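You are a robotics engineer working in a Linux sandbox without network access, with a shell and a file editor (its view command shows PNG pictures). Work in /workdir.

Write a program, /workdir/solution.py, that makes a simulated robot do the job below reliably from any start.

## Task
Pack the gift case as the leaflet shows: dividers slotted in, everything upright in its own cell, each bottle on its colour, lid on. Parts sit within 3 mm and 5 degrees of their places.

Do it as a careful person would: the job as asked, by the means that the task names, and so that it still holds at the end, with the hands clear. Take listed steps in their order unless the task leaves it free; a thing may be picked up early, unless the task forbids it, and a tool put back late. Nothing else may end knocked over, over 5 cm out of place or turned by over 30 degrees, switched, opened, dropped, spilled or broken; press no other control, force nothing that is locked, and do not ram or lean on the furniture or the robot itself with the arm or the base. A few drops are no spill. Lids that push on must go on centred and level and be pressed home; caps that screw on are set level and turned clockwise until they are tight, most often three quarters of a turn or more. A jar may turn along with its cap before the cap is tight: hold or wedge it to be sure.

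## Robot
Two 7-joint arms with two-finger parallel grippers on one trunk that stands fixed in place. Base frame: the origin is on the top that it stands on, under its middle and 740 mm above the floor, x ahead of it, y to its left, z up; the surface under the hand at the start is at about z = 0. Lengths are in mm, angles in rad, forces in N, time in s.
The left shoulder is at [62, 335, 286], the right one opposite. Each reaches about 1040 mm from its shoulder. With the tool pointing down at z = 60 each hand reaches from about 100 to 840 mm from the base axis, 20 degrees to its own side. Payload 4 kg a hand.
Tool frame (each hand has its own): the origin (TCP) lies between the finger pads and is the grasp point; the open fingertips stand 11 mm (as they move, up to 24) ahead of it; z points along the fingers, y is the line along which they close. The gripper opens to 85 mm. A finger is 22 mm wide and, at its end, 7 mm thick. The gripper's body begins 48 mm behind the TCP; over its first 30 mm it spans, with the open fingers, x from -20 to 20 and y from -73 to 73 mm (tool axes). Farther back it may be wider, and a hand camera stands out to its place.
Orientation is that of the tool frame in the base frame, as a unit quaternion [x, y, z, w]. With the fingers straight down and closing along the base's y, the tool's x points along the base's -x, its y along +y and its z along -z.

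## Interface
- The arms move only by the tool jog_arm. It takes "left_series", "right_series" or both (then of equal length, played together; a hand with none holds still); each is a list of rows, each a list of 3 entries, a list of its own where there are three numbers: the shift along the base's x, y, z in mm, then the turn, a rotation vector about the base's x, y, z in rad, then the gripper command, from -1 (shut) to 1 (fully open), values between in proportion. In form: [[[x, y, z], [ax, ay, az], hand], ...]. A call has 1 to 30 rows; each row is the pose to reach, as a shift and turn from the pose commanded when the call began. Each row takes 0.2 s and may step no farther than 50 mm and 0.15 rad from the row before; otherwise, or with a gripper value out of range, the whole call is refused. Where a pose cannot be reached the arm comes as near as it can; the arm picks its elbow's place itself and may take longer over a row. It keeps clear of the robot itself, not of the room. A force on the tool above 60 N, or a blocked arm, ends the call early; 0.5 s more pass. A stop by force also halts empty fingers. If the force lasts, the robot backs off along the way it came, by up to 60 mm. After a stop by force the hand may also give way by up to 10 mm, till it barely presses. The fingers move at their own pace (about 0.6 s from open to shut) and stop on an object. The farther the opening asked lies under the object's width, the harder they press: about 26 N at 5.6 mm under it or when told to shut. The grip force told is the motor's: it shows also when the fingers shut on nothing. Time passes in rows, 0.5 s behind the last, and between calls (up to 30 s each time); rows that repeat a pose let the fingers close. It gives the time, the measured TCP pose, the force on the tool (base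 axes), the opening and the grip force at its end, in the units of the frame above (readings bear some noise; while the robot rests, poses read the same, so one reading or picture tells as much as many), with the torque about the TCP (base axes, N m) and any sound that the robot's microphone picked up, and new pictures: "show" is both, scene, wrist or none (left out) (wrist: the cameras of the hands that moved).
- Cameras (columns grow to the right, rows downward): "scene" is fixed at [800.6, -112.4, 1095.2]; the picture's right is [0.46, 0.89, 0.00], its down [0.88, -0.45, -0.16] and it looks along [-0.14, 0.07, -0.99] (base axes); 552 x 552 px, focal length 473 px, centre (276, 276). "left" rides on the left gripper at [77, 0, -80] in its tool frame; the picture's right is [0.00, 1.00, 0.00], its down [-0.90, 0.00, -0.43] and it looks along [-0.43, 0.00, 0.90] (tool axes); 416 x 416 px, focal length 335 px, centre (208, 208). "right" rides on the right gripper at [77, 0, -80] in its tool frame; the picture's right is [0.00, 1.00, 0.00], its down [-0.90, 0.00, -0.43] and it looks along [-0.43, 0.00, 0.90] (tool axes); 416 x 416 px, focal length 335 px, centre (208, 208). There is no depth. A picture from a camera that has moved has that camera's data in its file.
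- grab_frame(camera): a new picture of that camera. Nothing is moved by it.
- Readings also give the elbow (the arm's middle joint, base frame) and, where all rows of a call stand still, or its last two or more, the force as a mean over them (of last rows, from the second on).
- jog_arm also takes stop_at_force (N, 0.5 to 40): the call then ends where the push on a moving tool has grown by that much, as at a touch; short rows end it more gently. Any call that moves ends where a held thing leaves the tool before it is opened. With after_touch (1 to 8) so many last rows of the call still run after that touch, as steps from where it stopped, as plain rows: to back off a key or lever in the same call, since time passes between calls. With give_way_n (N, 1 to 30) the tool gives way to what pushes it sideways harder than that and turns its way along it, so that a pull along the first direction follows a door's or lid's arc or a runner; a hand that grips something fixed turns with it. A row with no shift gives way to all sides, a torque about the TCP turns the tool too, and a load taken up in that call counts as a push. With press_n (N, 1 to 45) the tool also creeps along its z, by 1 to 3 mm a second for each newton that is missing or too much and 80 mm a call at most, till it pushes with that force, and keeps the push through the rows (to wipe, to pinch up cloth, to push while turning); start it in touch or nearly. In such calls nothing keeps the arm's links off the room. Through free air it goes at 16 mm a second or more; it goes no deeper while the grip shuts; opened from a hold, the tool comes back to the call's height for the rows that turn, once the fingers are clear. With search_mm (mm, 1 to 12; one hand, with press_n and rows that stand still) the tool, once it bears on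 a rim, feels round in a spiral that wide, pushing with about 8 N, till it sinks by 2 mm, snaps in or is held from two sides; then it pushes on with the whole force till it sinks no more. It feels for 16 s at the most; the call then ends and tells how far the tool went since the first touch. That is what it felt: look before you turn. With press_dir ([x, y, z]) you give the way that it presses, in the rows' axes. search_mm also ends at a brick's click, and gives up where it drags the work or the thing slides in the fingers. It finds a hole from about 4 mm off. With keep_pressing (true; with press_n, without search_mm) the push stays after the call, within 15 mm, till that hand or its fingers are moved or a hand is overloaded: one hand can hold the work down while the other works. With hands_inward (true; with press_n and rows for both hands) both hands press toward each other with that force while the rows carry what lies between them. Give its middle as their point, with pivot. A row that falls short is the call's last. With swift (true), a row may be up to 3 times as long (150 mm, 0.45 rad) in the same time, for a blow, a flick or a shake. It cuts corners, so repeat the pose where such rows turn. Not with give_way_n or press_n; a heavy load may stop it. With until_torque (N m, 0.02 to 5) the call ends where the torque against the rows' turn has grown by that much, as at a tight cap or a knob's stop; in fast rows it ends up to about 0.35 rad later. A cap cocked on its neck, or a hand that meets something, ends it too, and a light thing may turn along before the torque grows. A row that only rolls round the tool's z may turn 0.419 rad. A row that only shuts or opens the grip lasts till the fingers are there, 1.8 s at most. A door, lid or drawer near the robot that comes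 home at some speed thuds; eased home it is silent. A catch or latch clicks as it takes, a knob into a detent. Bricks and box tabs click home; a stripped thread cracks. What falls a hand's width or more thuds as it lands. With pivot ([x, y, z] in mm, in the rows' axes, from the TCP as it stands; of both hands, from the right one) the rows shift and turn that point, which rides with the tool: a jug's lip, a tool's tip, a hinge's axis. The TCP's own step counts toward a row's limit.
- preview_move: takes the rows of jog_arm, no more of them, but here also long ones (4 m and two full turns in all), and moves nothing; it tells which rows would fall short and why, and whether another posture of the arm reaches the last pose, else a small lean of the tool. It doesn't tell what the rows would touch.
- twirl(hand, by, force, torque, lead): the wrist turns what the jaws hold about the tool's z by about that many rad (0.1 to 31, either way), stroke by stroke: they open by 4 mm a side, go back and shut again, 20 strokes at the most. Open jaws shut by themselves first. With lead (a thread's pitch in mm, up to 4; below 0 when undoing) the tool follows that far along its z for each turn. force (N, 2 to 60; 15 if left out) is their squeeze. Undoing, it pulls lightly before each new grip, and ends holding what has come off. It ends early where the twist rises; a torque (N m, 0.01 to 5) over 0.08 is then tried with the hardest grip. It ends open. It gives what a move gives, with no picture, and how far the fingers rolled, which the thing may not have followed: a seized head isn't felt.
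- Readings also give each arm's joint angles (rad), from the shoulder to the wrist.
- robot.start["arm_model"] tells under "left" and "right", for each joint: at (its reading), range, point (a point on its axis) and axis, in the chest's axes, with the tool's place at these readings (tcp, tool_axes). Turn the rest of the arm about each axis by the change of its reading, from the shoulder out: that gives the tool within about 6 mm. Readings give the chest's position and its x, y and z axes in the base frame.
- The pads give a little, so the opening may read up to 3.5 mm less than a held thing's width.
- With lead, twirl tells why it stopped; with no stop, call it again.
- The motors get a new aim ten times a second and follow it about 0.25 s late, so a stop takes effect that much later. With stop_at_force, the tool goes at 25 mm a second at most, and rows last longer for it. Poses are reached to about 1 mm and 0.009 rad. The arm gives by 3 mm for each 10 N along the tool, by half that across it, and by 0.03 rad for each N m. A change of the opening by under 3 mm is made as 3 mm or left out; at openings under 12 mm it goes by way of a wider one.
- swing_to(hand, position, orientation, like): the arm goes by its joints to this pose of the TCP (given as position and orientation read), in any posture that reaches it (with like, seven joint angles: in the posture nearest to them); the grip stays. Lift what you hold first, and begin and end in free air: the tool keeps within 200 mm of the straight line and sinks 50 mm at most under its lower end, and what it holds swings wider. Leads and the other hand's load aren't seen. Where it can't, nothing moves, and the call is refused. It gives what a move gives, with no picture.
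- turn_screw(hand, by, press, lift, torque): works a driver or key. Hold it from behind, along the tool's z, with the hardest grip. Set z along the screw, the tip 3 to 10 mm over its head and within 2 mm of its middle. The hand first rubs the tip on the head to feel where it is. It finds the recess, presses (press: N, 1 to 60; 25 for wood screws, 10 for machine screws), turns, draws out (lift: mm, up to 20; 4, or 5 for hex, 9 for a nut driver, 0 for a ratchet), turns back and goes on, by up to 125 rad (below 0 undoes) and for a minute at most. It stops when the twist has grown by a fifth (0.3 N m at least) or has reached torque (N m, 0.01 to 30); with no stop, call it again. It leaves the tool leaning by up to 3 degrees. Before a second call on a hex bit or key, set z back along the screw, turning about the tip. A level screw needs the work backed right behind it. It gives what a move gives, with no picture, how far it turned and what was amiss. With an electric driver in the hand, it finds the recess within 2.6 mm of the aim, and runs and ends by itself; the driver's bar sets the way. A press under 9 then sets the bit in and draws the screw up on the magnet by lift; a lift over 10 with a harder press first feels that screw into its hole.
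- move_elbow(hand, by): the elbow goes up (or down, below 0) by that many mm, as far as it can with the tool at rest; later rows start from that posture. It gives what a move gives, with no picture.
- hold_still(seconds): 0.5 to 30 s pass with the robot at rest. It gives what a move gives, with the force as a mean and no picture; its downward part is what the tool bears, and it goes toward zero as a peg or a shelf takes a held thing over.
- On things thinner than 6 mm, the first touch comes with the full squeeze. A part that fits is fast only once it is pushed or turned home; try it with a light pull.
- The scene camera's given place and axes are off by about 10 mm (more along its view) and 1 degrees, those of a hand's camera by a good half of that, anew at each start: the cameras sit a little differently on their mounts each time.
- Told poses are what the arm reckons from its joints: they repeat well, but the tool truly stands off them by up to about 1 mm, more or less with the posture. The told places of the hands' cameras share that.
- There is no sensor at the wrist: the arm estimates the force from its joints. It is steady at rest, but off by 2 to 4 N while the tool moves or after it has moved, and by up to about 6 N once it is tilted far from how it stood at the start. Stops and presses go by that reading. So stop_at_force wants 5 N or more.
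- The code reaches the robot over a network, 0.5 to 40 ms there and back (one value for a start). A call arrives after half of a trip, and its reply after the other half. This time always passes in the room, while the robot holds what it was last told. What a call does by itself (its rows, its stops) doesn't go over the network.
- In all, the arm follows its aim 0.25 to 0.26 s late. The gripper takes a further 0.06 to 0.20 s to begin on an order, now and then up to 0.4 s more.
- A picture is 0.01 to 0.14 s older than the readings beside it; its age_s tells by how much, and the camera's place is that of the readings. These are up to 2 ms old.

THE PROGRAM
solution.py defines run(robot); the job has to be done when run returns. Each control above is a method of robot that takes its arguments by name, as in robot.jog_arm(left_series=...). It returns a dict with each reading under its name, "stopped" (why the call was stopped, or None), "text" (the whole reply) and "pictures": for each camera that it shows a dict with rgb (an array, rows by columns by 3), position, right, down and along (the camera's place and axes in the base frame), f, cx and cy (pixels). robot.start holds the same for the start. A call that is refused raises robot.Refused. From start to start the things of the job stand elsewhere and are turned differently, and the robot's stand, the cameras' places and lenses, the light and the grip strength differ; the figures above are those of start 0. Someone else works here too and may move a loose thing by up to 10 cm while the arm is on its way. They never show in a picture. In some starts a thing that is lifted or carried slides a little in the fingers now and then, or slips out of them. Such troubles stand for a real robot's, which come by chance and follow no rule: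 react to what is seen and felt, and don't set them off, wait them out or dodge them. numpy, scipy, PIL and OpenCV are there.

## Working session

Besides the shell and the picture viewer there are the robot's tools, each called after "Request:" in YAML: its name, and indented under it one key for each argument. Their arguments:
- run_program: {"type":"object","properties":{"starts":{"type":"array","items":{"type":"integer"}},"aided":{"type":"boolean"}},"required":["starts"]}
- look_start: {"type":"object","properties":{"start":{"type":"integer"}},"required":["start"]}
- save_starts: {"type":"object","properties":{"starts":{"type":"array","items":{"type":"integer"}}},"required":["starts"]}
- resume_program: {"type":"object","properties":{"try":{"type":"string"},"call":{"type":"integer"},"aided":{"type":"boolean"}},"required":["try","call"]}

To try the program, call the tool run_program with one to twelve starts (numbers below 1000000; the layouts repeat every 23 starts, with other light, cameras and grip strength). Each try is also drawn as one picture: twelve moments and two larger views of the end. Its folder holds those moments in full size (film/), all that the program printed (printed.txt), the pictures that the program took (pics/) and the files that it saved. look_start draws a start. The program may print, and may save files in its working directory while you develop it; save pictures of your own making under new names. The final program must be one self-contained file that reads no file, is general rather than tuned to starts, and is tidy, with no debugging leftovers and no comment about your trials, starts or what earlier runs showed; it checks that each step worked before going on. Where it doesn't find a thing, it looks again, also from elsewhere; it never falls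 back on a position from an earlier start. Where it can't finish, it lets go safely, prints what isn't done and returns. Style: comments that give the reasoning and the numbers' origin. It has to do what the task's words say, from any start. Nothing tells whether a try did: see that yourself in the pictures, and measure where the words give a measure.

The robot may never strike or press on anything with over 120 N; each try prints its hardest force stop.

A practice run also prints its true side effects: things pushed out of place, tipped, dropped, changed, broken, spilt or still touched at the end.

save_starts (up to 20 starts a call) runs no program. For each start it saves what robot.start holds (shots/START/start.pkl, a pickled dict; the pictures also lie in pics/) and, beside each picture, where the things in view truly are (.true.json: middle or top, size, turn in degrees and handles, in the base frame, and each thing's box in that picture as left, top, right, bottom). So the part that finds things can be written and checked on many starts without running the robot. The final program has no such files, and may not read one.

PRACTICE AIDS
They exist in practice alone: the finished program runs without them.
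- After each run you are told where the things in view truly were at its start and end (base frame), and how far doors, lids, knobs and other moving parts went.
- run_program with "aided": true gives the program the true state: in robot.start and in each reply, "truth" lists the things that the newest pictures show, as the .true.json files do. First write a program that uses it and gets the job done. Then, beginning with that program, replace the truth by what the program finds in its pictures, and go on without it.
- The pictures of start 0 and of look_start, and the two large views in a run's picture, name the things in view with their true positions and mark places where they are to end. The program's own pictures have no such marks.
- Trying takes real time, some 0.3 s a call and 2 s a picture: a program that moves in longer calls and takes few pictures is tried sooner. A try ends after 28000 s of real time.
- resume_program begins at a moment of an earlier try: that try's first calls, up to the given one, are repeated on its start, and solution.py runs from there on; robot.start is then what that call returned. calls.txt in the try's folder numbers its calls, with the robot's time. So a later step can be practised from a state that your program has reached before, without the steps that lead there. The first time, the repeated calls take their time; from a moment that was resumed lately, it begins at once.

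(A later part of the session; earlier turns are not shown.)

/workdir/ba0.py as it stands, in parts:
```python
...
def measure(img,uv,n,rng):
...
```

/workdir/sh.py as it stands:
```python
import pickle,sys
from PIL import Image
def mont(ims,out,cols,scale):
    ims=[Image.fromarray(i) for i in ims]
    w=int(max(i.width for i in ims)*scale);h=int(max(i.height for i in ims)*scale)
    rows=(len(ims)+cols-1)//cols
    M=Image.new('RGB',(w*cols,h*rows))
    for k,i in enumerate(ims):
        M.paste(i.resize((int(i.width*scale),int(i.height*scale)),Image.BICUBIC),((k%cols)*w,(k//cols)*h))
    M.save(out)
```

View /workdir/v/a.png

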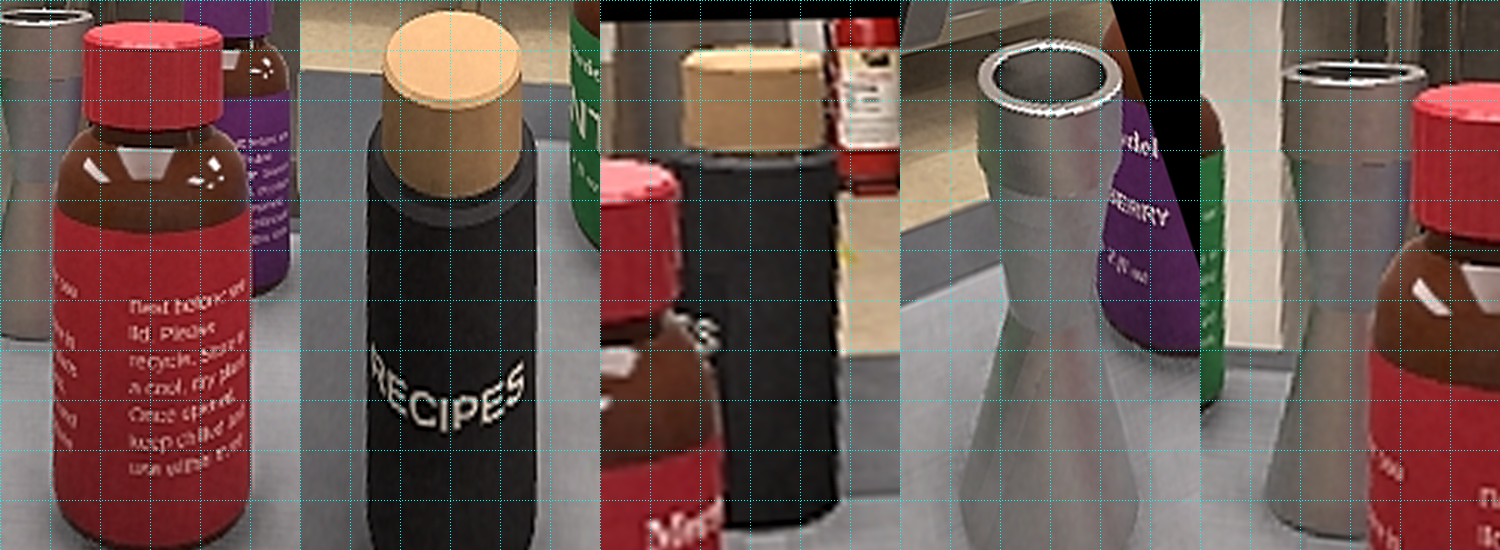

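View /workdir/v/b.png

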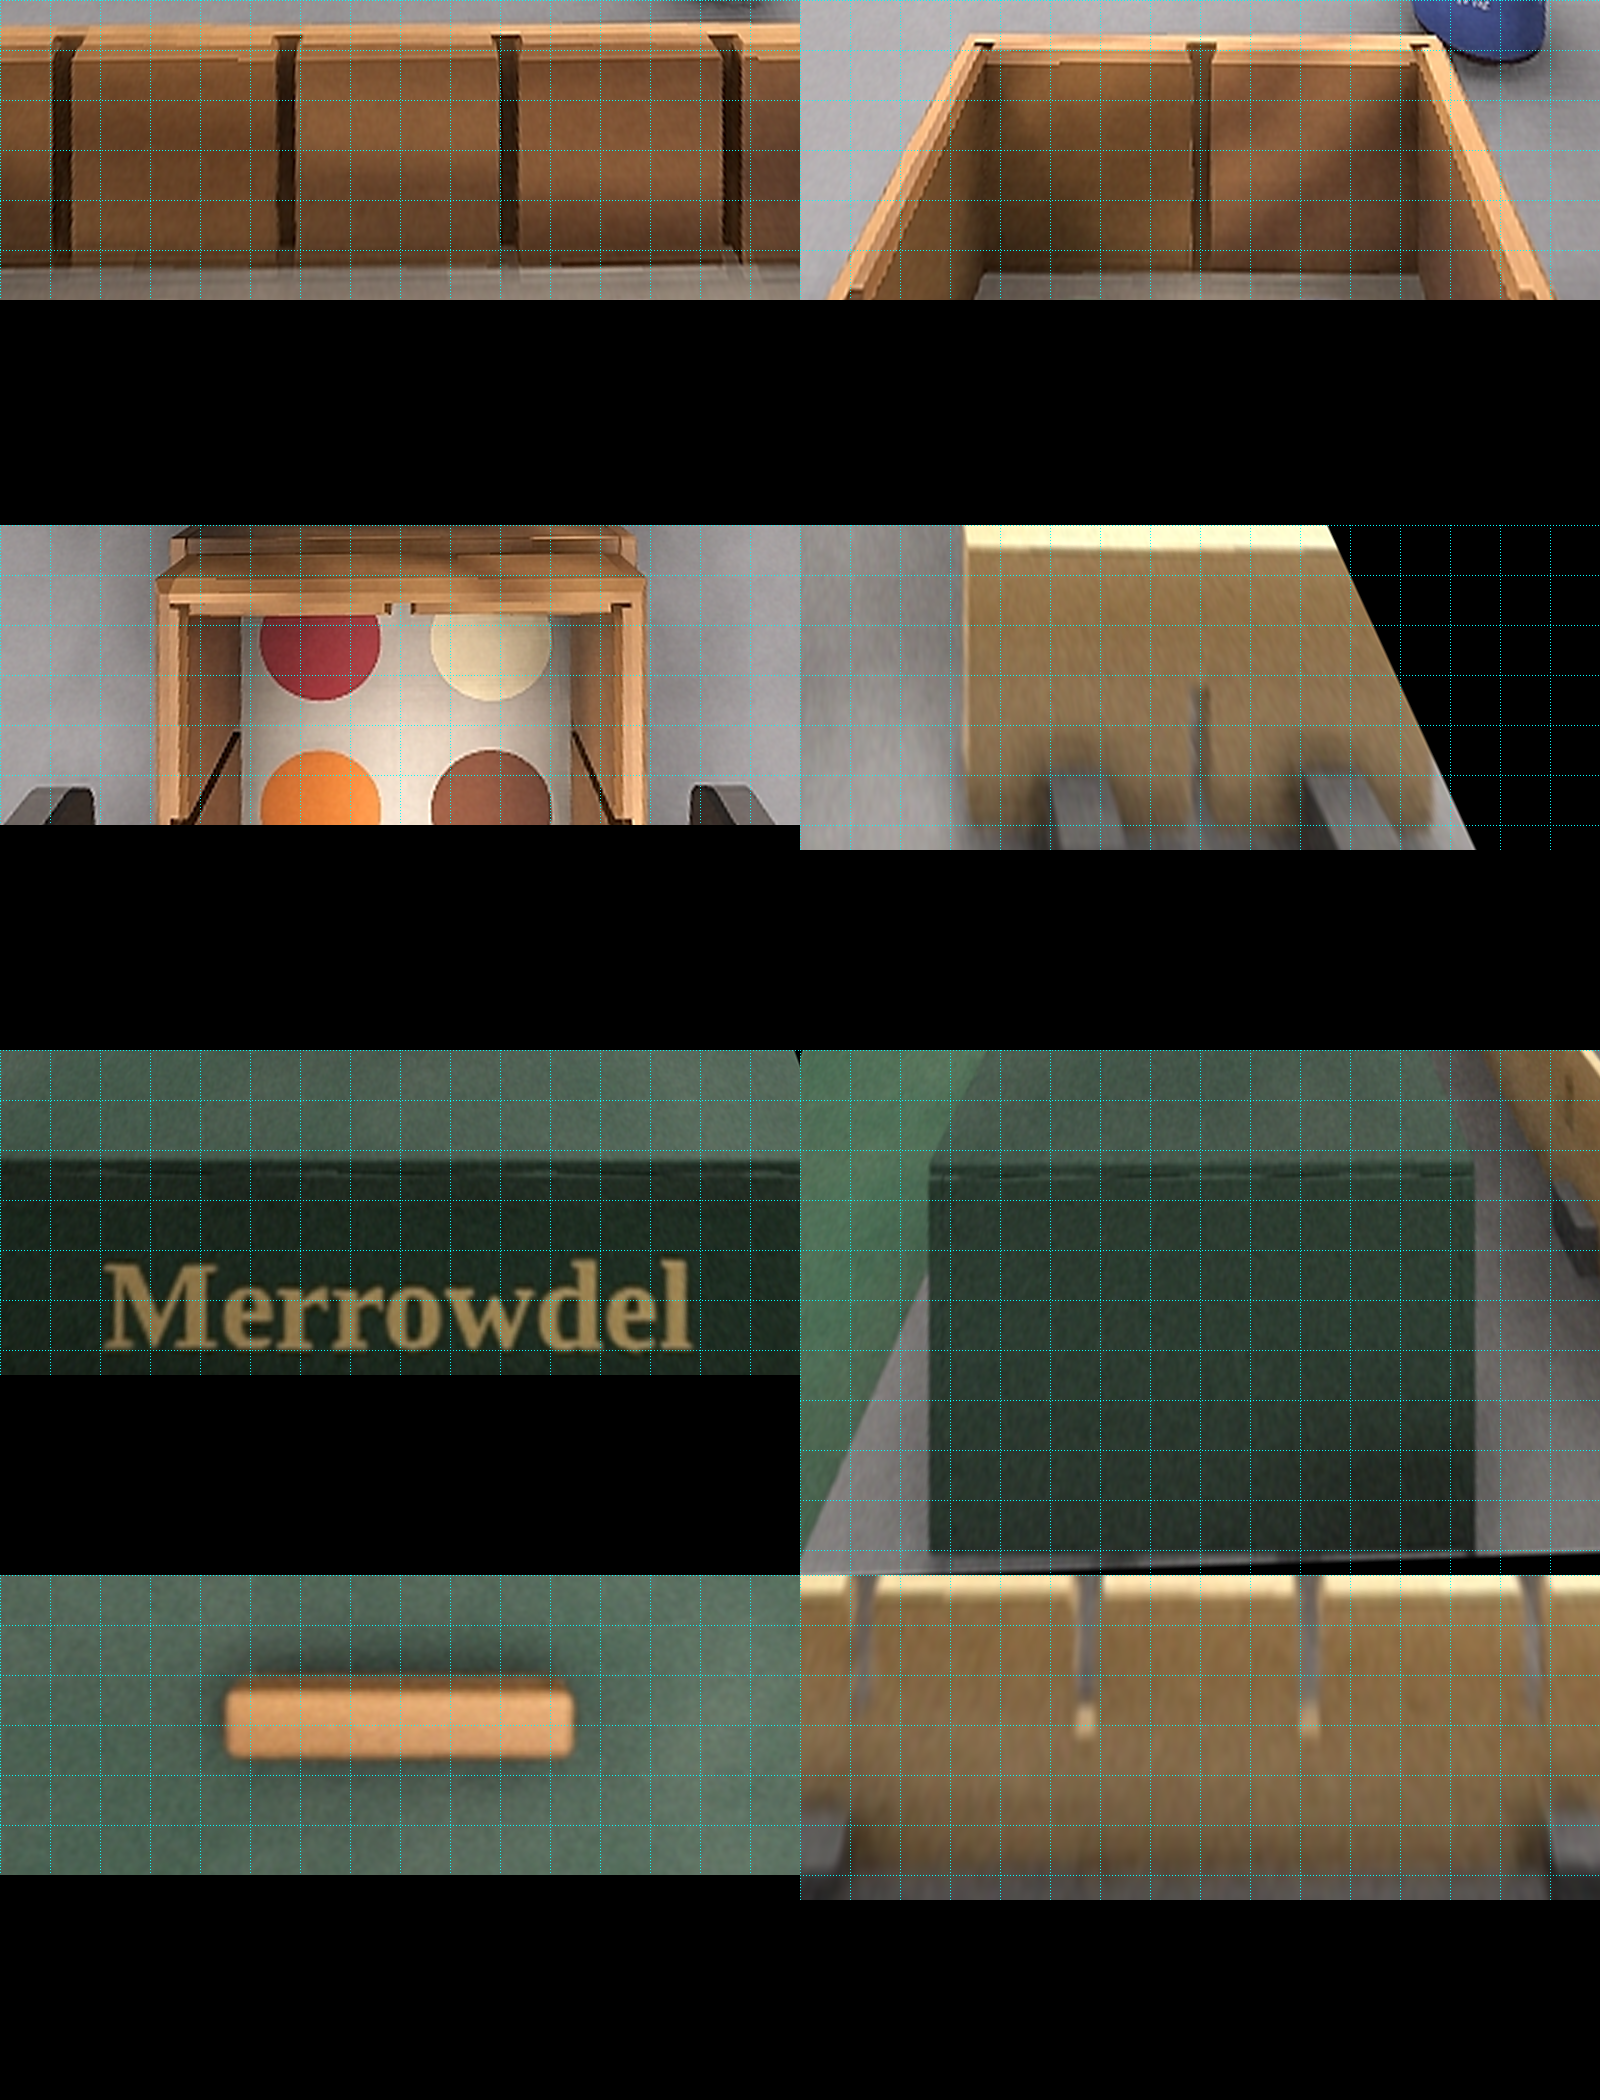

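```bash
cd /workdir
cat > solution.py <<'E'
import numpy as np, pickle
from scipy.spatial.transform import Rotation as Rot
np.set_printoptions(precision=1,suppress=True,linewidth=200)
DOWN = Rot.from_quat([0,1,0,0])
def ori(yaw, pitch=0.0):
    return Rot.from_euler('z', yaw) * Rot.from_euler('y', pitch) * DOWN
SH={'left':np.array([62,335.]),'right':np.array([62,-335.])}
LOG=[]
class Arm:
    def __init__(s, robot, side):
        s.r=robot; s.side=side; s.o=robot.start
        s.p=np.array(robot.start[side+'_position'],float)
        s.R=Rot.from_quat(robot.start[side+'_orientation'])
        s.g=1.0; s.yaw=0
    @property
    def pos(s): return np.array(s.o[s.side+'_position'])
    @property
    def rot(s): return Rot.from_quat(s.o[s.side+'_orientation'])
    def go(s,p=None,yaw=None,w=None,show=None,extra=0,step=40,tag='',pitch=0,**kw):
        p=s.p if p is None else np.array(p,float)
        yaw=s.yaw if yaw is None else yaw
        if w is not None: s.g=max(-1,min(1,w/42.5-1))
        d=p-s.p
        err=(ori(yaw,pitch)*(Rot.from_euler('z',yaw-s.yaw)*s.R).inv()).as_rotvec()
        n=max(1,int(np.ceil(max(np.linalg.norm(d)/step,(abs(yaw-s.yaw)+np.linalg.norm(err))/0.14))))
        p0,R0,y0=s.p,s.R,s.yaw
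        P=[(p0+d*(k+1)/n,Rot.from_rotvec(err*(k+1)/n)*Rot.from_euler('z',(yaw-y0)*(k+1)/n)*R0) for k in range(n)]
        P+=P[-1:]*extra
        while P:
            m=min(len(P),20 if abs(yaw-y0)>2.5 else 30)
            rows=[[list(q-s.p),list((r*s.R.inv()).as_rotvec()),s.g] for q,r in P[:m]]
            a={s.side+'_series':rows}
            if show and len(P)==m: a['show']=show
            s.o=o=s.r.jog_arm(**a,**kw)
            s.p,s.R=P[m-1]; P=P[m:]
            if o['stopped']: break
        s.yaw=yaw
        e=(s.rot*s.R.inv()).as_rotvec()
        print(tag,s.side[0],o['t'],s.p,s.pos-s.p,e*1000,'F',o[s.side+'_force'],'w',o[s.side+'_width'],o[s.side+'_grip_force'],o['stopped'] or '',[l for l in o['text'].split('\n') if 'sound' in l or 'short' in l[:60] and 'divider' not in l] or '')
        if o['stopped'] or np.linalg.norm(s.pos-s.p)>2.5: s.p=s.pos
        if show: LOG.append((tag,s.side,dict(o)))
        return o
def run(robot):
    L=Arm(robot,'left'); R=Arm(robot,'right')
    T=robot.start['truth']
    def get(n,T=T): return [np.array(t['centre']) for t in T if n in t['name']]
    def held(a,n,tag):
        o=robot.grab_frame(camera='scene')
        c=[t for t in o['truth'] if n in t['name']]
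        if not c: print('   held',n,'not seen'); return
        t=min(c,key=lambda t:np.linalg.norm(t['centre']-a.pos))
        print('   held',tag,n,a.rot.inv().apply(t['centre']-a.pos),t['centre'],t['yaw'],t['tilt'])
    ld=get('long')[0]; C=ld[:2]+[-35,290]
    H=np.pi/2
    L.go([480,380,330])
    try:
        R.go([*ld[:2],250],-H); R.go([*ld[:2],130],w=16,show='wrist',tag='long pre'); R.go([*ld[:2],72],step=20,show='wrist',tag='long at')
        R.go(w=0,extra=2); held(R,'long','grip')
        R.go([*ld[:2],200],step=25,show='wrist',tag='long up'); held(R,'long','up')
        R.go([*C,200]); R.go([*C,130],show='wrist',tag='long over');  held(R,'long','over')
        R.go([*C,110],step=1,stop_at_force=6,tag='enter'); R.go([*C,77],step=2,stop_at_force=10,show='wrist',tag='seat')
        held(R,'long','seat')
        R.go(w=16,extra=2); R.go([*C,200]); held(R,'long','end')
        for d,dy in zip(sorted(get('short'),key=lambda c:(-c[0],c[1])),(67.5,22.5,-22.5,-67.5)):
            g=d[:2]+[0,-16]
            R.go([*g,200],-H); R.go([*g,130],w=16,show='wrist',tag='short pre'); R.go([*g,72],step=20)
            R.go(w=0,extra=2); held(R,'short','grip')
            R.go([*g,200],step=25); held(R,'short','up')
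            t=C+[16,dy]
            R.go([*t,200],0); R.go([*t,142],show='wrist',tag='short over');  held(R,'short','over')
            R.go([*t,112],step=1,stop_at_force=6,tag='enter'); R.go([*t,77],step=2,stop_at_force=10,show='wrist',tag='seat')
            R.go(w=16,extra=2); R.go([*t,200]); held(R,'short','end')
        R.go([450,-380,330],0)
        items=[('measure',1,0,86),('tube',-1,0,90),('mint',-1,2,94),('lemon',-1,1,94),('ginger',-1,-1,94),('cherry',-1,-2,94),('lavender',1,2,94),('elder',1,1,94),('cinnamon',1,-1,94),('vanilla',1,-2,94)]
        for n,i,j,h in items:
            c=get(n)[0][:2]; t=C+[22.5*i,45*j]
            a=min((L,R),key=lambda a:max(np.linalg.norm(c-SH[a.side]),np.linalg.norm(t-SH[a.side])))
            sg=1 if a is L else -1
            o=a.go([*c,200],sg*H/2,w=46,show='wrist',tag=n+' pre')
            c2=get(n,o['truth'])
            if c2 and np.linalg.norm(c2[0][:2]-c)>2: print('MOVED',n,c,c2); c=c2[0][:2]; a.go([*c,200])
            zg=8+h-15+22
            a.go([*c,zg+25],show='wrist',tag=n+' near')
            a.go([*c,zg],step=15); a.go(w=0,extra=2); held(a,n,'grip')
            a.go([*c,zg+115],step=25,show='wrist',tag=n+' up');  held(a,n,'up')
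            a.go([*t,zg+115],show='wrist',tag=n+' high'); a.go([*t,zg+68],show='wrist',tag=n+' over'); held(a,n,'over')
            a.go([*t,zg+45],step=1,stop_at_force=6,tag='enter'); a.go([*t,zg+5],step=2,stop_at_force=8,tag='seat')
            a.go(w=36,extra=2); a.go([*t,200],show='wrist',tag=n+' done'); held(a,n,'end')
            if a is R: a.go([450,-380,330],0)
            else: a.go([480,300,230])
        L.go([480,380,330],0)
        lid=[t for t in T if 'lid' in t['name']][0]; c=lid['centre'][:2]; y=np.radians(lid['yaw']%180-180)
        R.go([*c,220],y,w=40,show='wrist',tag='lid pre'); R.go([*c,112],step=20,show='wrist',tag='lid at'); R.go(w=0,extra=2); held(R,'lid','grip')
        R.go([*c,235],step=25,show='wrist',tag='lid up'); held(R,'lid','up')
        R.go([*C,235],-H,show='wrist',tag='lid over'); held(R,'lid','over')
        R.go([*C,172],step=8,show='wrist',tag='lid low'); R.go([*C,145],step=1,stop_at_force=8,tag='enter'); R.go([*C,130],step=1,stop_at_force=15,tag='seat')
        R.go(w=40,extra=2); R.go([*C,250],show='both',tag='lid done'); held(R,'lid','end')
        R.go([450,-380,330],0)
    finally:
        pickle.dump(LOG,open('log.pkl','wb'))
E
```

```text
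(no output)
```

Request:
run_program:
  starts: [0]
  aided: true

```text
start 0: the program ran to its end; ended at 419 s after 254 calls; force stops 0; side effects: none; picture: runs/007_start0/film.png
truly, at the start (base frame, mm): long divider middle [560.0, -320.0, 36.0], turned 90.0 degrees; short divider middle [660.0, -385.0, 36.0], turned 90.0 degrees; short divider middle [660.0, -255.0, 36.0], turned 90.0 degrees; short divider middle [610.0, -385.0, 36.0], turned 90.0 degrees; short divider middle [610.0, -255.0, 36.0], turned 90.0 degrees; cherry gift bottle middle [558.0, 254.0, 55.0], turned 67.0 degrees; ginger gift bottle middle [429.0, -22.0, 55.0], turned 122.0 degrees; lemon gift bottle middle [448.0, 366.0, 55.0], turned -41.0 degrees; mint gift bottle middle [673.0, 348.0, 55.0], turned -170.0 degrees; vanilla gift bottle middle [528.0, 339.0, 55.0], turned -38.0 degrees; cinnamon gift bottle middle [646.0, 80.0, 55.0], turned -148.0 degrees; elderberry gift bottle middle [663.0, 236.0, 55.0], turned 177.0 degrees; lavender gift bottle middle [610.0, 156.0, 55.0], turned -48.0 degrees; recipe tube middle [608.0, 398.0, 53.0], turned -91.0 degrees; bar measure middle [635.0, 290.0, 51.0], turned 90.0 degrees; gift case lid middle [450.0, -320.0, 56.0], turned 90.0 degrees
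truly, at the end (base frame, mm): long divider middle [525.0, -30.0, 42.0], turned 90.0 degrees; short divider middle [525.0, 37.0, 42.0], turned -180.0 degrees; short divider middle [525.0, -7.0, 42.0], turned -180.0 degrees; short divider middle [610.0, -386.0, 36.0], turned 90.0 degrees; short divider middle [610.0, -256.0, 36.0], turned 90.0 degrees; cherry gift bottle middle [503.0, -120.0, 61.0], turned 67.0 degrees; ginger gift bottle middle [503.0, -75.0, 61.0], turned 121.0 degrees; lemon gift bottle middle [504.0, 15.0, 61.0], turned -41.0 degrees; mint gift bottle middle [502.0, 59.0, 61.0], turned -170.0 degrees; vanilla gift bottle middle [549.0, -120.0, 61.0], turned -34.0 degrees; cinnamon gift bottle middle [547.0, -75.0, 61.0], turned -149.0 degrees; elderberry gift bottle middle [548.0, 14.0, 61.0], turned 177.0 degrees; lavender gift bottle middle [548.0, 59.0, 61.0], turned -49.0 degrees; recipe tube middle [503.0, -31.0, 59.0], turned -91.0 degrees; bar measure middle [547.0, -30.0, 57.0], turned 90.0 degrees; gift case lid middle [525.0, -31.0, 84.0], turned 90.0 degrees
 [-0.1  0.1 53.7] [528.0, 340.0, 170.0] -38.0 0
vanilla high l 369.0 [ 547.5 -120.   224. ] [0.9 0.5 1. ] [-4.8 -4.1  0.5] F [0.4, -2.2, -2.2] w 27.2 25.7  
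vanilla over l 369.9 [ 547.5 -120.   177. ] [1.  0.8 0.1] [-2.9 -3.4 -1.4] F [0.4, -0.8, -1.8] w 27.2 25.7  
   held over vanilla [-0.5  0.  54.1] [549.0, -119.0, 123.0] -34.0 1
enter l 375.2 [ 547.5 -120.   154. ] [0.6 0.5 0.1] [-2.9 -3.4 -1.4] F [1.3, -1.6, -1.0] w 27.2 26.3  
seat l 379.8 [ 547.5 -120.   114. ] [0.4 0.2 1.5] [-1.8 -0.8 -1.4] F [2.5, -2.4, 4.3] w 27.2 26.3  
 l 381.1 [ 547.5 -120.   114. ] [0.3 0.3 0.7] [-1.8 -0.8 -1.4] F [3.0, -0.5, 2.1] w 36.4 0.1  
vanilla done l 382.9 [ 547.5 -120.   200. ] [ 0.   0.5 -0.7] [-2.9 -3.4 -1.4] F [-0.3, -3.4, 0.0] w 36.4 0.0  
   held end vanilla [ -0.7  -0.8 138.3] [549.0, -120.0, 61.0] -34.0 0
 l 386.5 [480. 300. 230.] [ 0.8 -0.6 -0.9] [-1.8 -0.8 -1.4] F [0.4, -1.5, 0.6] w 36.4 0.0  
 l 388.6 [480. 380. 330.] [ 0.5 -0.2  0. ] [ 2.  0. -4.] F [0.4, -3.2, -0.6] w 36.4 0.1  
lid pre r 391.6 [ 450. -320.  220.] [ 0.1  0.5 -0.6] [-2.8 -0.  -2.8] F [1.0, -0.3, -2.7] w 40.0 0.2  
lid at r 393.5 [ 450. -320.  112.] [-0.3  0.8 -0.1] [-1.4  1.4 -2.8] F [0.4, -1.5, -1.4] w 40.0 0.0  
 r 395.1 [ 450. -320.  112.] [0.2 0.8 0. ] [-2.8 -0.  -2.8] F [0.8, -0.1, -1.3] w 14.0 25.8  
   held grip lid [-0.6 -0.2 56. ] [450.0, -320.0, 56.0] 90.0 0
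lid up r 397.3 [ 450. -320.  235.] [-0.4  0.3 -0.7] [-1.4  1.4 -2.8] F [0.2, 0.6, -3.7] w 14.0 26.5  
   held up lid [-1.2 -0.5 55.3] [449.0, -321.0, 179.0] 90.0 0
lid over r 400.2 [525. -30. 235.] [-0.5  0.1  0.1] [ 0.  -5.7 -2.8] F [-0.3, 0.4, -2.7] w 14.0 25.8  
   held over lid [-1.1  0.2 56.1] [525.0, -31.0, 179.0] 90.0 0
lid low r 402.4 [525. -30. 172.] [-0.3 -0.3 -0.3] [ 0.  -5.7 -2.8] F [0.8, 0.9, -2.8] w 14.0 25.5  
enter r 408.3 [525. -30. 145.] [ 0.  -0.2  0.8] [-1.4 -7.1 -2.8] F [0.3, 0.7, -2.4] w 14.0 26.2  
seat r 411.8 [525. -30. 130.] [ 0.2 -0.1  9.6] [-1.4 -1.4 -2.8] F [-0.9, -0.3, -0.1] w 14.0 25.6 stopped in row 15 (right hand): the force on the tool changed by as much as was asked; the commanded pose now lies on the row's line, as far along as the tool got 
 r 413.1 [525.2 -30.1 139.6] [-0.1  0.   0. ] [-1.4 -1.4 -2.8] F [-0.5, -0.4, -0.7] w 40.4 0.1  
lid done r 415.0 [525. -30. 250.] [-0.4 -0.1 -1.1] [-1.4 -1.4 -2.8] F [-0.4, 0.7, -2.1] w 40.4 0.0  
   held end lid [ -0.7   0.2 164.9] [525.0, -31.0, 84.0] 90.0 0
 r 418.7 [ 450. -380.  330.] [-0.2  0.7 -0.5] [ 2.  0. -6.] F [-0.2, 0.7, -1.2] w 40.4 0.0
```

```bash
cd /workdir; d=$(ls -d runs/* | tail -1); echo $d; head -75 $d/printed.txt | cut -c1-170
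```

```text
runs/007_start0
 l 2.3 [480. 380. 330.] [-0.3  0.5  0.8] [-2. -2. -2.] F [0.8, -2.6, 1.2] w 85.2 0.0  
 r 5.2 [ 560. -320.  250.] [ 0.2  0.3 -0.2] [-1.4  4.2  1.4] F [-1.3, 0.8, -2.2] w 85.2 0.1  
long pre r 6.8 [ 560. -320.  130.] [-0.2  0.2  0. ] [-0.   0.   2.8] F [-0.2, 0.0, -2.2] w 15.9 0.0  
long at r 8.0 [ 560. -320.   72.] [ 0.1  0.  -0.3] [-0.  -0.   2.8] F [0.3, -1.0, -1.5] w 15.9 0.1  
 r 9.3 [ 560. -320.   72.] [ 0.2  0.  -0.3] [0.  0.  2.8] F [0.3, -1.1, -1.5] w 2.8 21.1  
   held grip long [ 0.  -0.2 35.7] [560.0, -320.0, 36.0] 90.0 0
long up r 11.0 [ 560. -320.  200.] [-0.3  0.4  0.4] [0.  0.  2.8] F [-0.1, 1.3, -1.7] w 2.8 20.9  
   held up long [-0.4 -0.7 40.4] [559.0, -320.0, 160.0] 90.0 0
 r 13.2 [525. -30. 200.] [ 0.4  0.4 -0.5] [-2.8  0.   0. ] F [-0.1, 0.0, -2.6] w 2.8 21.0  
long over r 14.1 [525. -30. 130.] [ 0.3  0.2 -0.1] [1.4 1.4 2.8] F [-0.7, -0.8, -2.5] w 2.8 20.4  
   held over long [-0.3 -0.2 39.9] [525.0, -30.0, 90.0] 90.0 0
enter r 18.6 [525. -30. 110.] [-0.3  0.3 -0.7] [0. 0. 0.] F [-0.5, 0.0, -2.9] w 2.8 21.3  
seat r 22.7 [525. -30.  77.] [ 0.4 -0.3  5.1] [-0.   2.8  2.8] F [-2.2, 0.6, 1.2] w 2.8 20.9 stopped in row 17 (right hand): the force on the tool changed by as much as w
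   held seat long [-0.7 -0.3 40.1] [525.0, -31.0, 42.0] 90.0 0
 r 24.2 [525.4 -30.3  82.1] [ 0.  -0.1  0. ] [0.  2.8 2.8] F [-2.0, 0.8, 0.5] w 15.9 0.0  
 r 25.5 [525. -30. 200.] [-0.4  0.8  0.4] [1.4 1.4 2.8] F [1.1, 0.2, -1.4] w 15.9 0.0  
   held end long [ -2.    0.6 158.4] [525.0, -31.0, 42.0] 90.0 0
 r 28.8 [ 660. -401.  200.] [-0.1  2.3  0.1] [0.  2.8 2.8] F [-0.5, -0.1, -4.0] w 15.9 0.0  
short pre r 29.7 [ 660. -401.  130.] [0.  2.3 0.8] [-1.4  1.4  2.8] F [-1.1, -1.2, -2.4] w 15.9 0.1  
 r 31.6 [ 660. -401.   72.] [-0.2  0.4  0.1] [0.  2.8 2.8] F [-0.3, -0.6, -2.5] w 15.9 0.0  
 r 33.1 [ 660. -401.   72.] [-0.2  0.4  0. ] [-0.   2.8  2.8] F [-0.1, -0.6, -2.6] w 2.8 20.9  
   held grip short [15.6  0.3 36. ] [660.0, -385.0, 36.0] 90.0 0
 r 34.8 [ 660. -401.  200.] [-0.3  0.8 -0.1] [0.  2.8 2.8] F [0.9, -0.2, -2.5] w 2.8 21.5  
   held up short [15.2  0.4 35.9] [660.0, -385.0, 164.0] 90.0 0
 r 37.7 [541.   37.5 200. ] [0.5 0.9 0.1] [-2. -2.  2.] F [1.0, -0.5, -2.5] w 2.8 20.7  
short over r 38.6 [541.   37.5 142. ] [-0.3  0.6  0.5] [ 0. -2.  0.] F [-0.3, 0.1, -1.2] w 2.8 20.5  
   held over short [14.8 -0.1 35.5] [526.0, 38.0, 107.0] -180.0 0
enter r 44.5 [541.   37.5 112. ] [0.2 0.3 8.5] [0. 0. 0.] F [1.3, -0.4, 0.0] w 2.8 21.0 stopped in row 27 (right hand): the force on the tool changed by as much as was as
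seat r 46.0 [541.   37.5  77. ] [ 0.   0.4 43.3] [0. 0. 0.] F [0.9, -0.7, -1.2] w 2.8 21.1 stopped in row 5 (right hand): the force on the tool changed by as much as was 
 r 47.3 [541.   37.9 120.3] [ 0.   0.  -0.1] [0. 0. 0.] F [0.8, -0.4, -1.0] w 15.9 0.1  
 r 49.0 [541.   37.5 200. ] [-0.4  0.  -0.4] [0. 0. 0.] F [0.5, 0.7, -2.6] w 15.9 0.1  
   held end short [ 16.6  -0.5 157.6] [524.0, 37.0, 42.0] -180.0 0
 r 52.6 [ 660. -271.  200.] [-0.4  1.1  0.5] [2.8 0.  2.8] F [-0.5, -0.5, -2.8] w 15.9 0.1  
short pre r 53.6 [ 660. -271.  130.] [0.1 0.4 0.2] [2.8 0.  2.8] F [-1.5, 0.3, -2.0] w 15.9 0.0  
 r 54.8 [ 660. -271.   72.] [-0.7  0.3  0.1] [1.4 1.4 2.8] F [0.3, 0.0, -1.9] w 15.9 0.1  
 r 56.1 [ 660. -271.   72.] [-0.6  0.3  0.2] [2.8 0.  2.8] F [0.6, 0.0, -2.0] w 2.8 21.0  
   held grip short [15.6 -0.4 36.2] [659.0, -255.0, 36.0] 90.0 0
 r 58.6 [ 660. -271.  200.] [-0.3 -0.7  0.4] [2.8 0.  2.8] F [-2.1, 0.4, -1.9] w 2.8 21.0  
   held up short [15.6  0.3 36.4] [660.0, -256.0, 164.0] 90.0 0
 r 61.6 [541.   -7.5 200. ] [-0.4  0.1 -0.7] [-2. -4.  4.] F [0.1, -1.9, -2.6] w 2.8 21.1  
short over r 62.5 [541.   -7.5 142. ] [ 0.4 -0.6 -0.5] [ 0. -4.  2.] F [-1.4, 0.2, -1.4] w 2.8 20.6  
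   held over short [15.5  0.1 36.4] [526.0, -8.0, 105.0] -180.0 0
enter r 69.0 [541.   -7.5 112. ] [-0.5 -0.3 -0.8] [-2. -2.  2.] F [-1.1, 0.3, -1.4] w 2.8 21.1  
seat r 73.1 [541.   -7.5  77. ] [-0.5  0.4  1.3] [0. 2. 2.] F [0.4, 1.1, 2.2] w 2.8 20.3  
 r 74.5 [541.   -7.5  77. ] [-0.6  0.3 -0.8] [0. 2. 2.] F [0.7, -1.2, -1.2] w 15.9 0.1  
 r 75.8 [541.   -7.5 200. ] [-0.6 -0.2 -0.3] [0. 2. 2.] F [-0.3, 1.4, -2.3] w 15.9 0.0  
   held end short [ 15.1   0.7 157.7] [525.0, -7.0, 42.0] -180.0 0
 r 78.7 [ 610. -401.  200.] [-0.7 -1.4 -0.9] [ 2.8  0.  -2.8] F [-0.2, 1.6, -1.8] w 15.9 0.1  
short pre r 79.6 [ 610. -401.  130.] [-0.3  0.7  0. ] [0.  0.  2.8] F [0.4, 0.7, -2.0] w 15.9 0.0  
 r 80.7 [ 610. -401.   72.] [ 0.   0.1 -0.5] [ 0.  0. -0.] F [-0.2, 0.2, -1.6] w 15.9 0.0  
 r 82.2 [ 610. -401.   72.] [-0.1  0.2 -0.5] [ 0.  0. -0.] F [-0.1, 0.6, -1.0] w 2.8 21.1  
   held grip short [15.8  0.1 35.5] [610.0, -385.0, 36.0] 90.0 0
 r 83.5 [ 610. -401.  200.] [ -0.2  -0.2 -54.9] [ 0.  -2.8 -0. ] F [1.9, 0.1, -3.0] w 0.0 20.9 stopped in row 4 (right hand): the held thing left the tool; the commanded 
   held up short [ 15.2  -0.1 109.1] [610.0, -386.0, 36.0] 90.0 0
 r 86.4 [541.  -52.5 200. ] [ 0.2 -0.1  0.2] [0. 4. 6.] F [0.5, 0.1, -1.4] w 0.0 20.7  
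short over r 87.3 [541.  -52.5 142. ] [ 0.   0.6 -0.3] [2. 4. 2.] F [-0.5, -0.7, -2.4] w 0.0 21.4  
   held over short [15.5 44.7 99.9] [525.0, -7.0, 42.0] -180.0 0
enter r 93.8 [541.  -52.5 112. ] [0.4 0.  0.2] [2. 4. 2.] F [-0.1, 0.2, -2.4] w 0.0 20.9  
seat r 98.0 [541.  -52.5  77. ] [-0.1  0.2  0. ] [2. 4. 2.] F [-0.5, 0.4, -0.6] w 0.0 20.8  
 r 99.3 [541.  -52.5  77. ] [-0.1  0.2  0. ] [2. 4. 2.] F [-0.5, 0.4, -0.6] w 15.9 0.1  
 r 100.6 [541.  -52.5 200. ] [0.1 0.1 1. ] [4. 2. 2.] F [0.0, -0.7, -2.1] w 15.9 0.1  
   held end short [ 15.7  44.8 159.2] [525.0, -7.0, 42.0] -180.0 0
 r 103.5 [ 610. -271.  200.] [ 0.  -0.5 -0.2] [5.7 0.  2.8] F [-0.8, 0.6, -1.0] w 15.9 0.0  
short pre r 104.4 [ 610. -271.  130.] [0.2 0.1 0. ] [ 1.4 -1.4  5.7] F [-0.3, -0.4, 0.4] w 15.9 0.0  
 r 105.6 [ 610. -271.   72.] [-0.2  0.6  0.1] [2.8 0.  5.7] F [-0.9, 1.1, -1.6] w 15.9 0.0  
 r 106.9 [ 610. -271.   72.] [-0.5 -0.1  0.2] [ 2.8  0.  -2.8] F [-0.3, 0.5, -1.8] w 2.8 20.9  
   held grip short [16.  -0.5 36.2] [609.0, -255.0, 36.0] 90.0 0
 r 108.0 [ 610. -271.  200.] [ -0.6  -0.4 -54. ] [ 4.2 -1.4 -2.8] F [-0.7, 0.2, -3.9] w 0.0 21.1 stopped in row 4 (right hand): the held thing left the tool; the commande
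   held up short [ 14.9  -0.6 110.1] [609.0, -256.0, 36.0] 90.0 1
 r 111.0 [541.  -97.5 200. ] [0.5 0.4 0. ] [ 4.  4. -4.] F [1.2, -1.2, -2.2] w 0.0 21.2  
short over r 111.9 [541.  -97.5 142. ] [-0.1  0.2 -0.4] [ 2.  4. -4.] F [-0.9, 1.5, -2.3] w 0.0 21.0  
   held over short [15.9 90.  99.8] [525.0, -7.0, 42.0] -180.0 0
enter r 118.5 [541.  -97.5 112. ] [-0.1  0.2 -0.6] [ 2.  4. -6.] F [-0.4, 0.2, 0.4] w 0.0 21.3  
seat r 122.6 [541.  -97.5  77. ] [-0.2  0.4  0. ] [ 2.  4. -6.] F [-1.2, 0.4, -2.1] w 0.0 20.9  
 r 123.9 [541.  -97.5  77. ] [-0.2  0.4  0. ] [ 2.  4. -6.] F [-1.3, 0.5, -2.2] w 15.9 0.0  
```

```bash
cd /workdir; d=runs/007_start0; tail -n +80 $d/printed.txt | grep -E "held (up|over)|stopped|seat|MOVED" | cut -c1-125; python3 - <<'E'
import pickle
from sh import mont
L=pickle.load(open('runs/007_start0/log.pkl','rb'))
D={}
for t,s,o in L: D.setdefault(t,o['pictures'][s]['rgb'])
mont([D[k] for k in ['long pre','long over','short pre','short over','measure near','measure over','tube over','mint near','mint over','vanilla over','vanilla done','lid pre','lid up','lid over','lid low','lid done']],'v/a.png',4,1)
E
```

```text
   held up measure [-0.2 -0.2 49.4] [635.0, 290.0, 167.0] 90.0 0
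   held over measure [ 0.2  0.  50. ] [547.0, -30.0, 119.0] 90.0 1
seat l 147.2 [547.5 -30.  106. ] [-0.9  0.   1.1] [-1.8 -0.8 -1.4] F [0.4, -2.0, 3.0] w 28.1 26.1  
   held up tube [ 0.4 -0.2 52.9] [608.0, 398.0, 167.0] -91.0 0
   held over tube [-0.3  0.2 52.5] [502.0, -29.0, 121.0] -91.0 0
seat l 175.8 [502.5 -30.  110. ] [ 0.2 -0.4  1.7] [-1.8 -0.8 -1.4] F [-0.1, -1.8, 3.7] w 27.6 25.6  
   held up mint [ 0.9 -0.3 53.9] [672.0, 347.0, 170.0] -170.0 0
   held over mint [ 0.3  0.1 54.4] [502.0, 60.0, 123.0] -171.0 1
seat l 200.2 [502.5  60.  114. ] [-0.2 -0.3  1.1] [-0.8  1.8 -1.4] F [-0.2, -1.3, 2.9] w 27.2 25.3  
   held up lemon [-1.2 -0.3 54.6] [449.0, 366.0, 170.0] -41.0 1
   held over lemon [-0.5  0.4 54. ] [502.0, 15.0, 123.0] -41.0 1
seat l 223.9 [502.5  15.  114. ] [ 0.3 -0.2  1.4] [-1.8 -0.8 -1.4] F [-1.1, -0.9, 3.4] w 27.6 25.6  
   held up ginger [-0.1  0.4 53.4] [429.0, -22.0, 171.0] 122.0 0
   held over ginger [ 0.   0.4 53.6] [503.0, -74.0, 124.0] 122.0 0
seat r 249.0 [502.5 -75.  114. ] [0.1 0.8 1.2] [ 1.8 -0.8 -3.1] F [-0.5, 1.8, -1.3] w 26.8 25.5  
   held up cherry [ 0.5 -0.3 54. ] [557.0, 253.0, 171.0] 67.0 1
   held over cherry [-0.3 -0.7 54.7] [503.0, -120.0, 122.0] 67.0 0
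seat l 274.1 [ 502.5 -120.   114. ] [-0.1 -0.1  1.4] [ 0.   0.  -1.4] F [-1.3, -2.1, 3.7] w 27.2 25.8  
   held up lavender [ 0.3 -0.1 54.8] [609.0, 156.0, 170.0] -48.0 1
   held over lavender [ 0.6 -1.  54.2] [547.0, 59.0, 123.0] -48.0 1
seat l 300.5 [547.5  60.  114. ] [ 0.2 -0.3  1.7] [ 0.   0.  -1.4] F [-0.5, -3.0, 5.1] w 27.6 25.6  
   held up elder [-0.1 -0.6 55.4] [663.0, 236.0, 169.0] 177.0 1
   held over elder [-0.1 -0.6 55.4] [548.0, 15.0, 122.0] 177.0 1
seat l 326.2 [547.5  15.  114. ] [-0.2 -0.3  2.3] [ 1.8  0.8 -1.4] F [0.4, -0.4, 4.7] w 26.8 26.0  
   held up cinnamon [ 0.2 -0.  58.5] [645.0, 80.0, 166.0] -149.0 0
   held over cinnamon [ 0.5 -0.2 57.9] [547.0, -76.0, 120.0] -149.0 0
seat l 351.4 [547.5 -75.  114. ] [-0.6  0.   5.5] [-0.8  1.8 -1.4] F [-0.5, -0.5, 3.2] w 26.8 25.8 stopped in row 20 (left ha
   held up vanilla [-0.1  0.1 53.7] [528.0, 340.0, 170.0] -38.0 0
   held over vanilla [-0.5  0.  54.1] [549.0, -119.0, 123.0] -34.0 1
seat l 379.8 [ 547.5 -120.   114. ] [0.4 0.2 1.5] [-1.8 -0.8 -1.4] F [2.5, -2.4, 4.3] w 27.2 26.3  
   held up lid [-1.2 -0.5 55.3] [449.0, -321.0, 179.0] 90.0 0
   held over lid [-1.1  0.2 56.1] [525.0, -31.0, 179.0] 90.0 0
seat r 411.8 [525. -30. 130.] [ 0.2 -0.1  9.6] [-1.4 -1.4 -2.8] F [-0.9, -0.3, -0.1] w 14.0 25.6 stopped in row 15 (right han
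```

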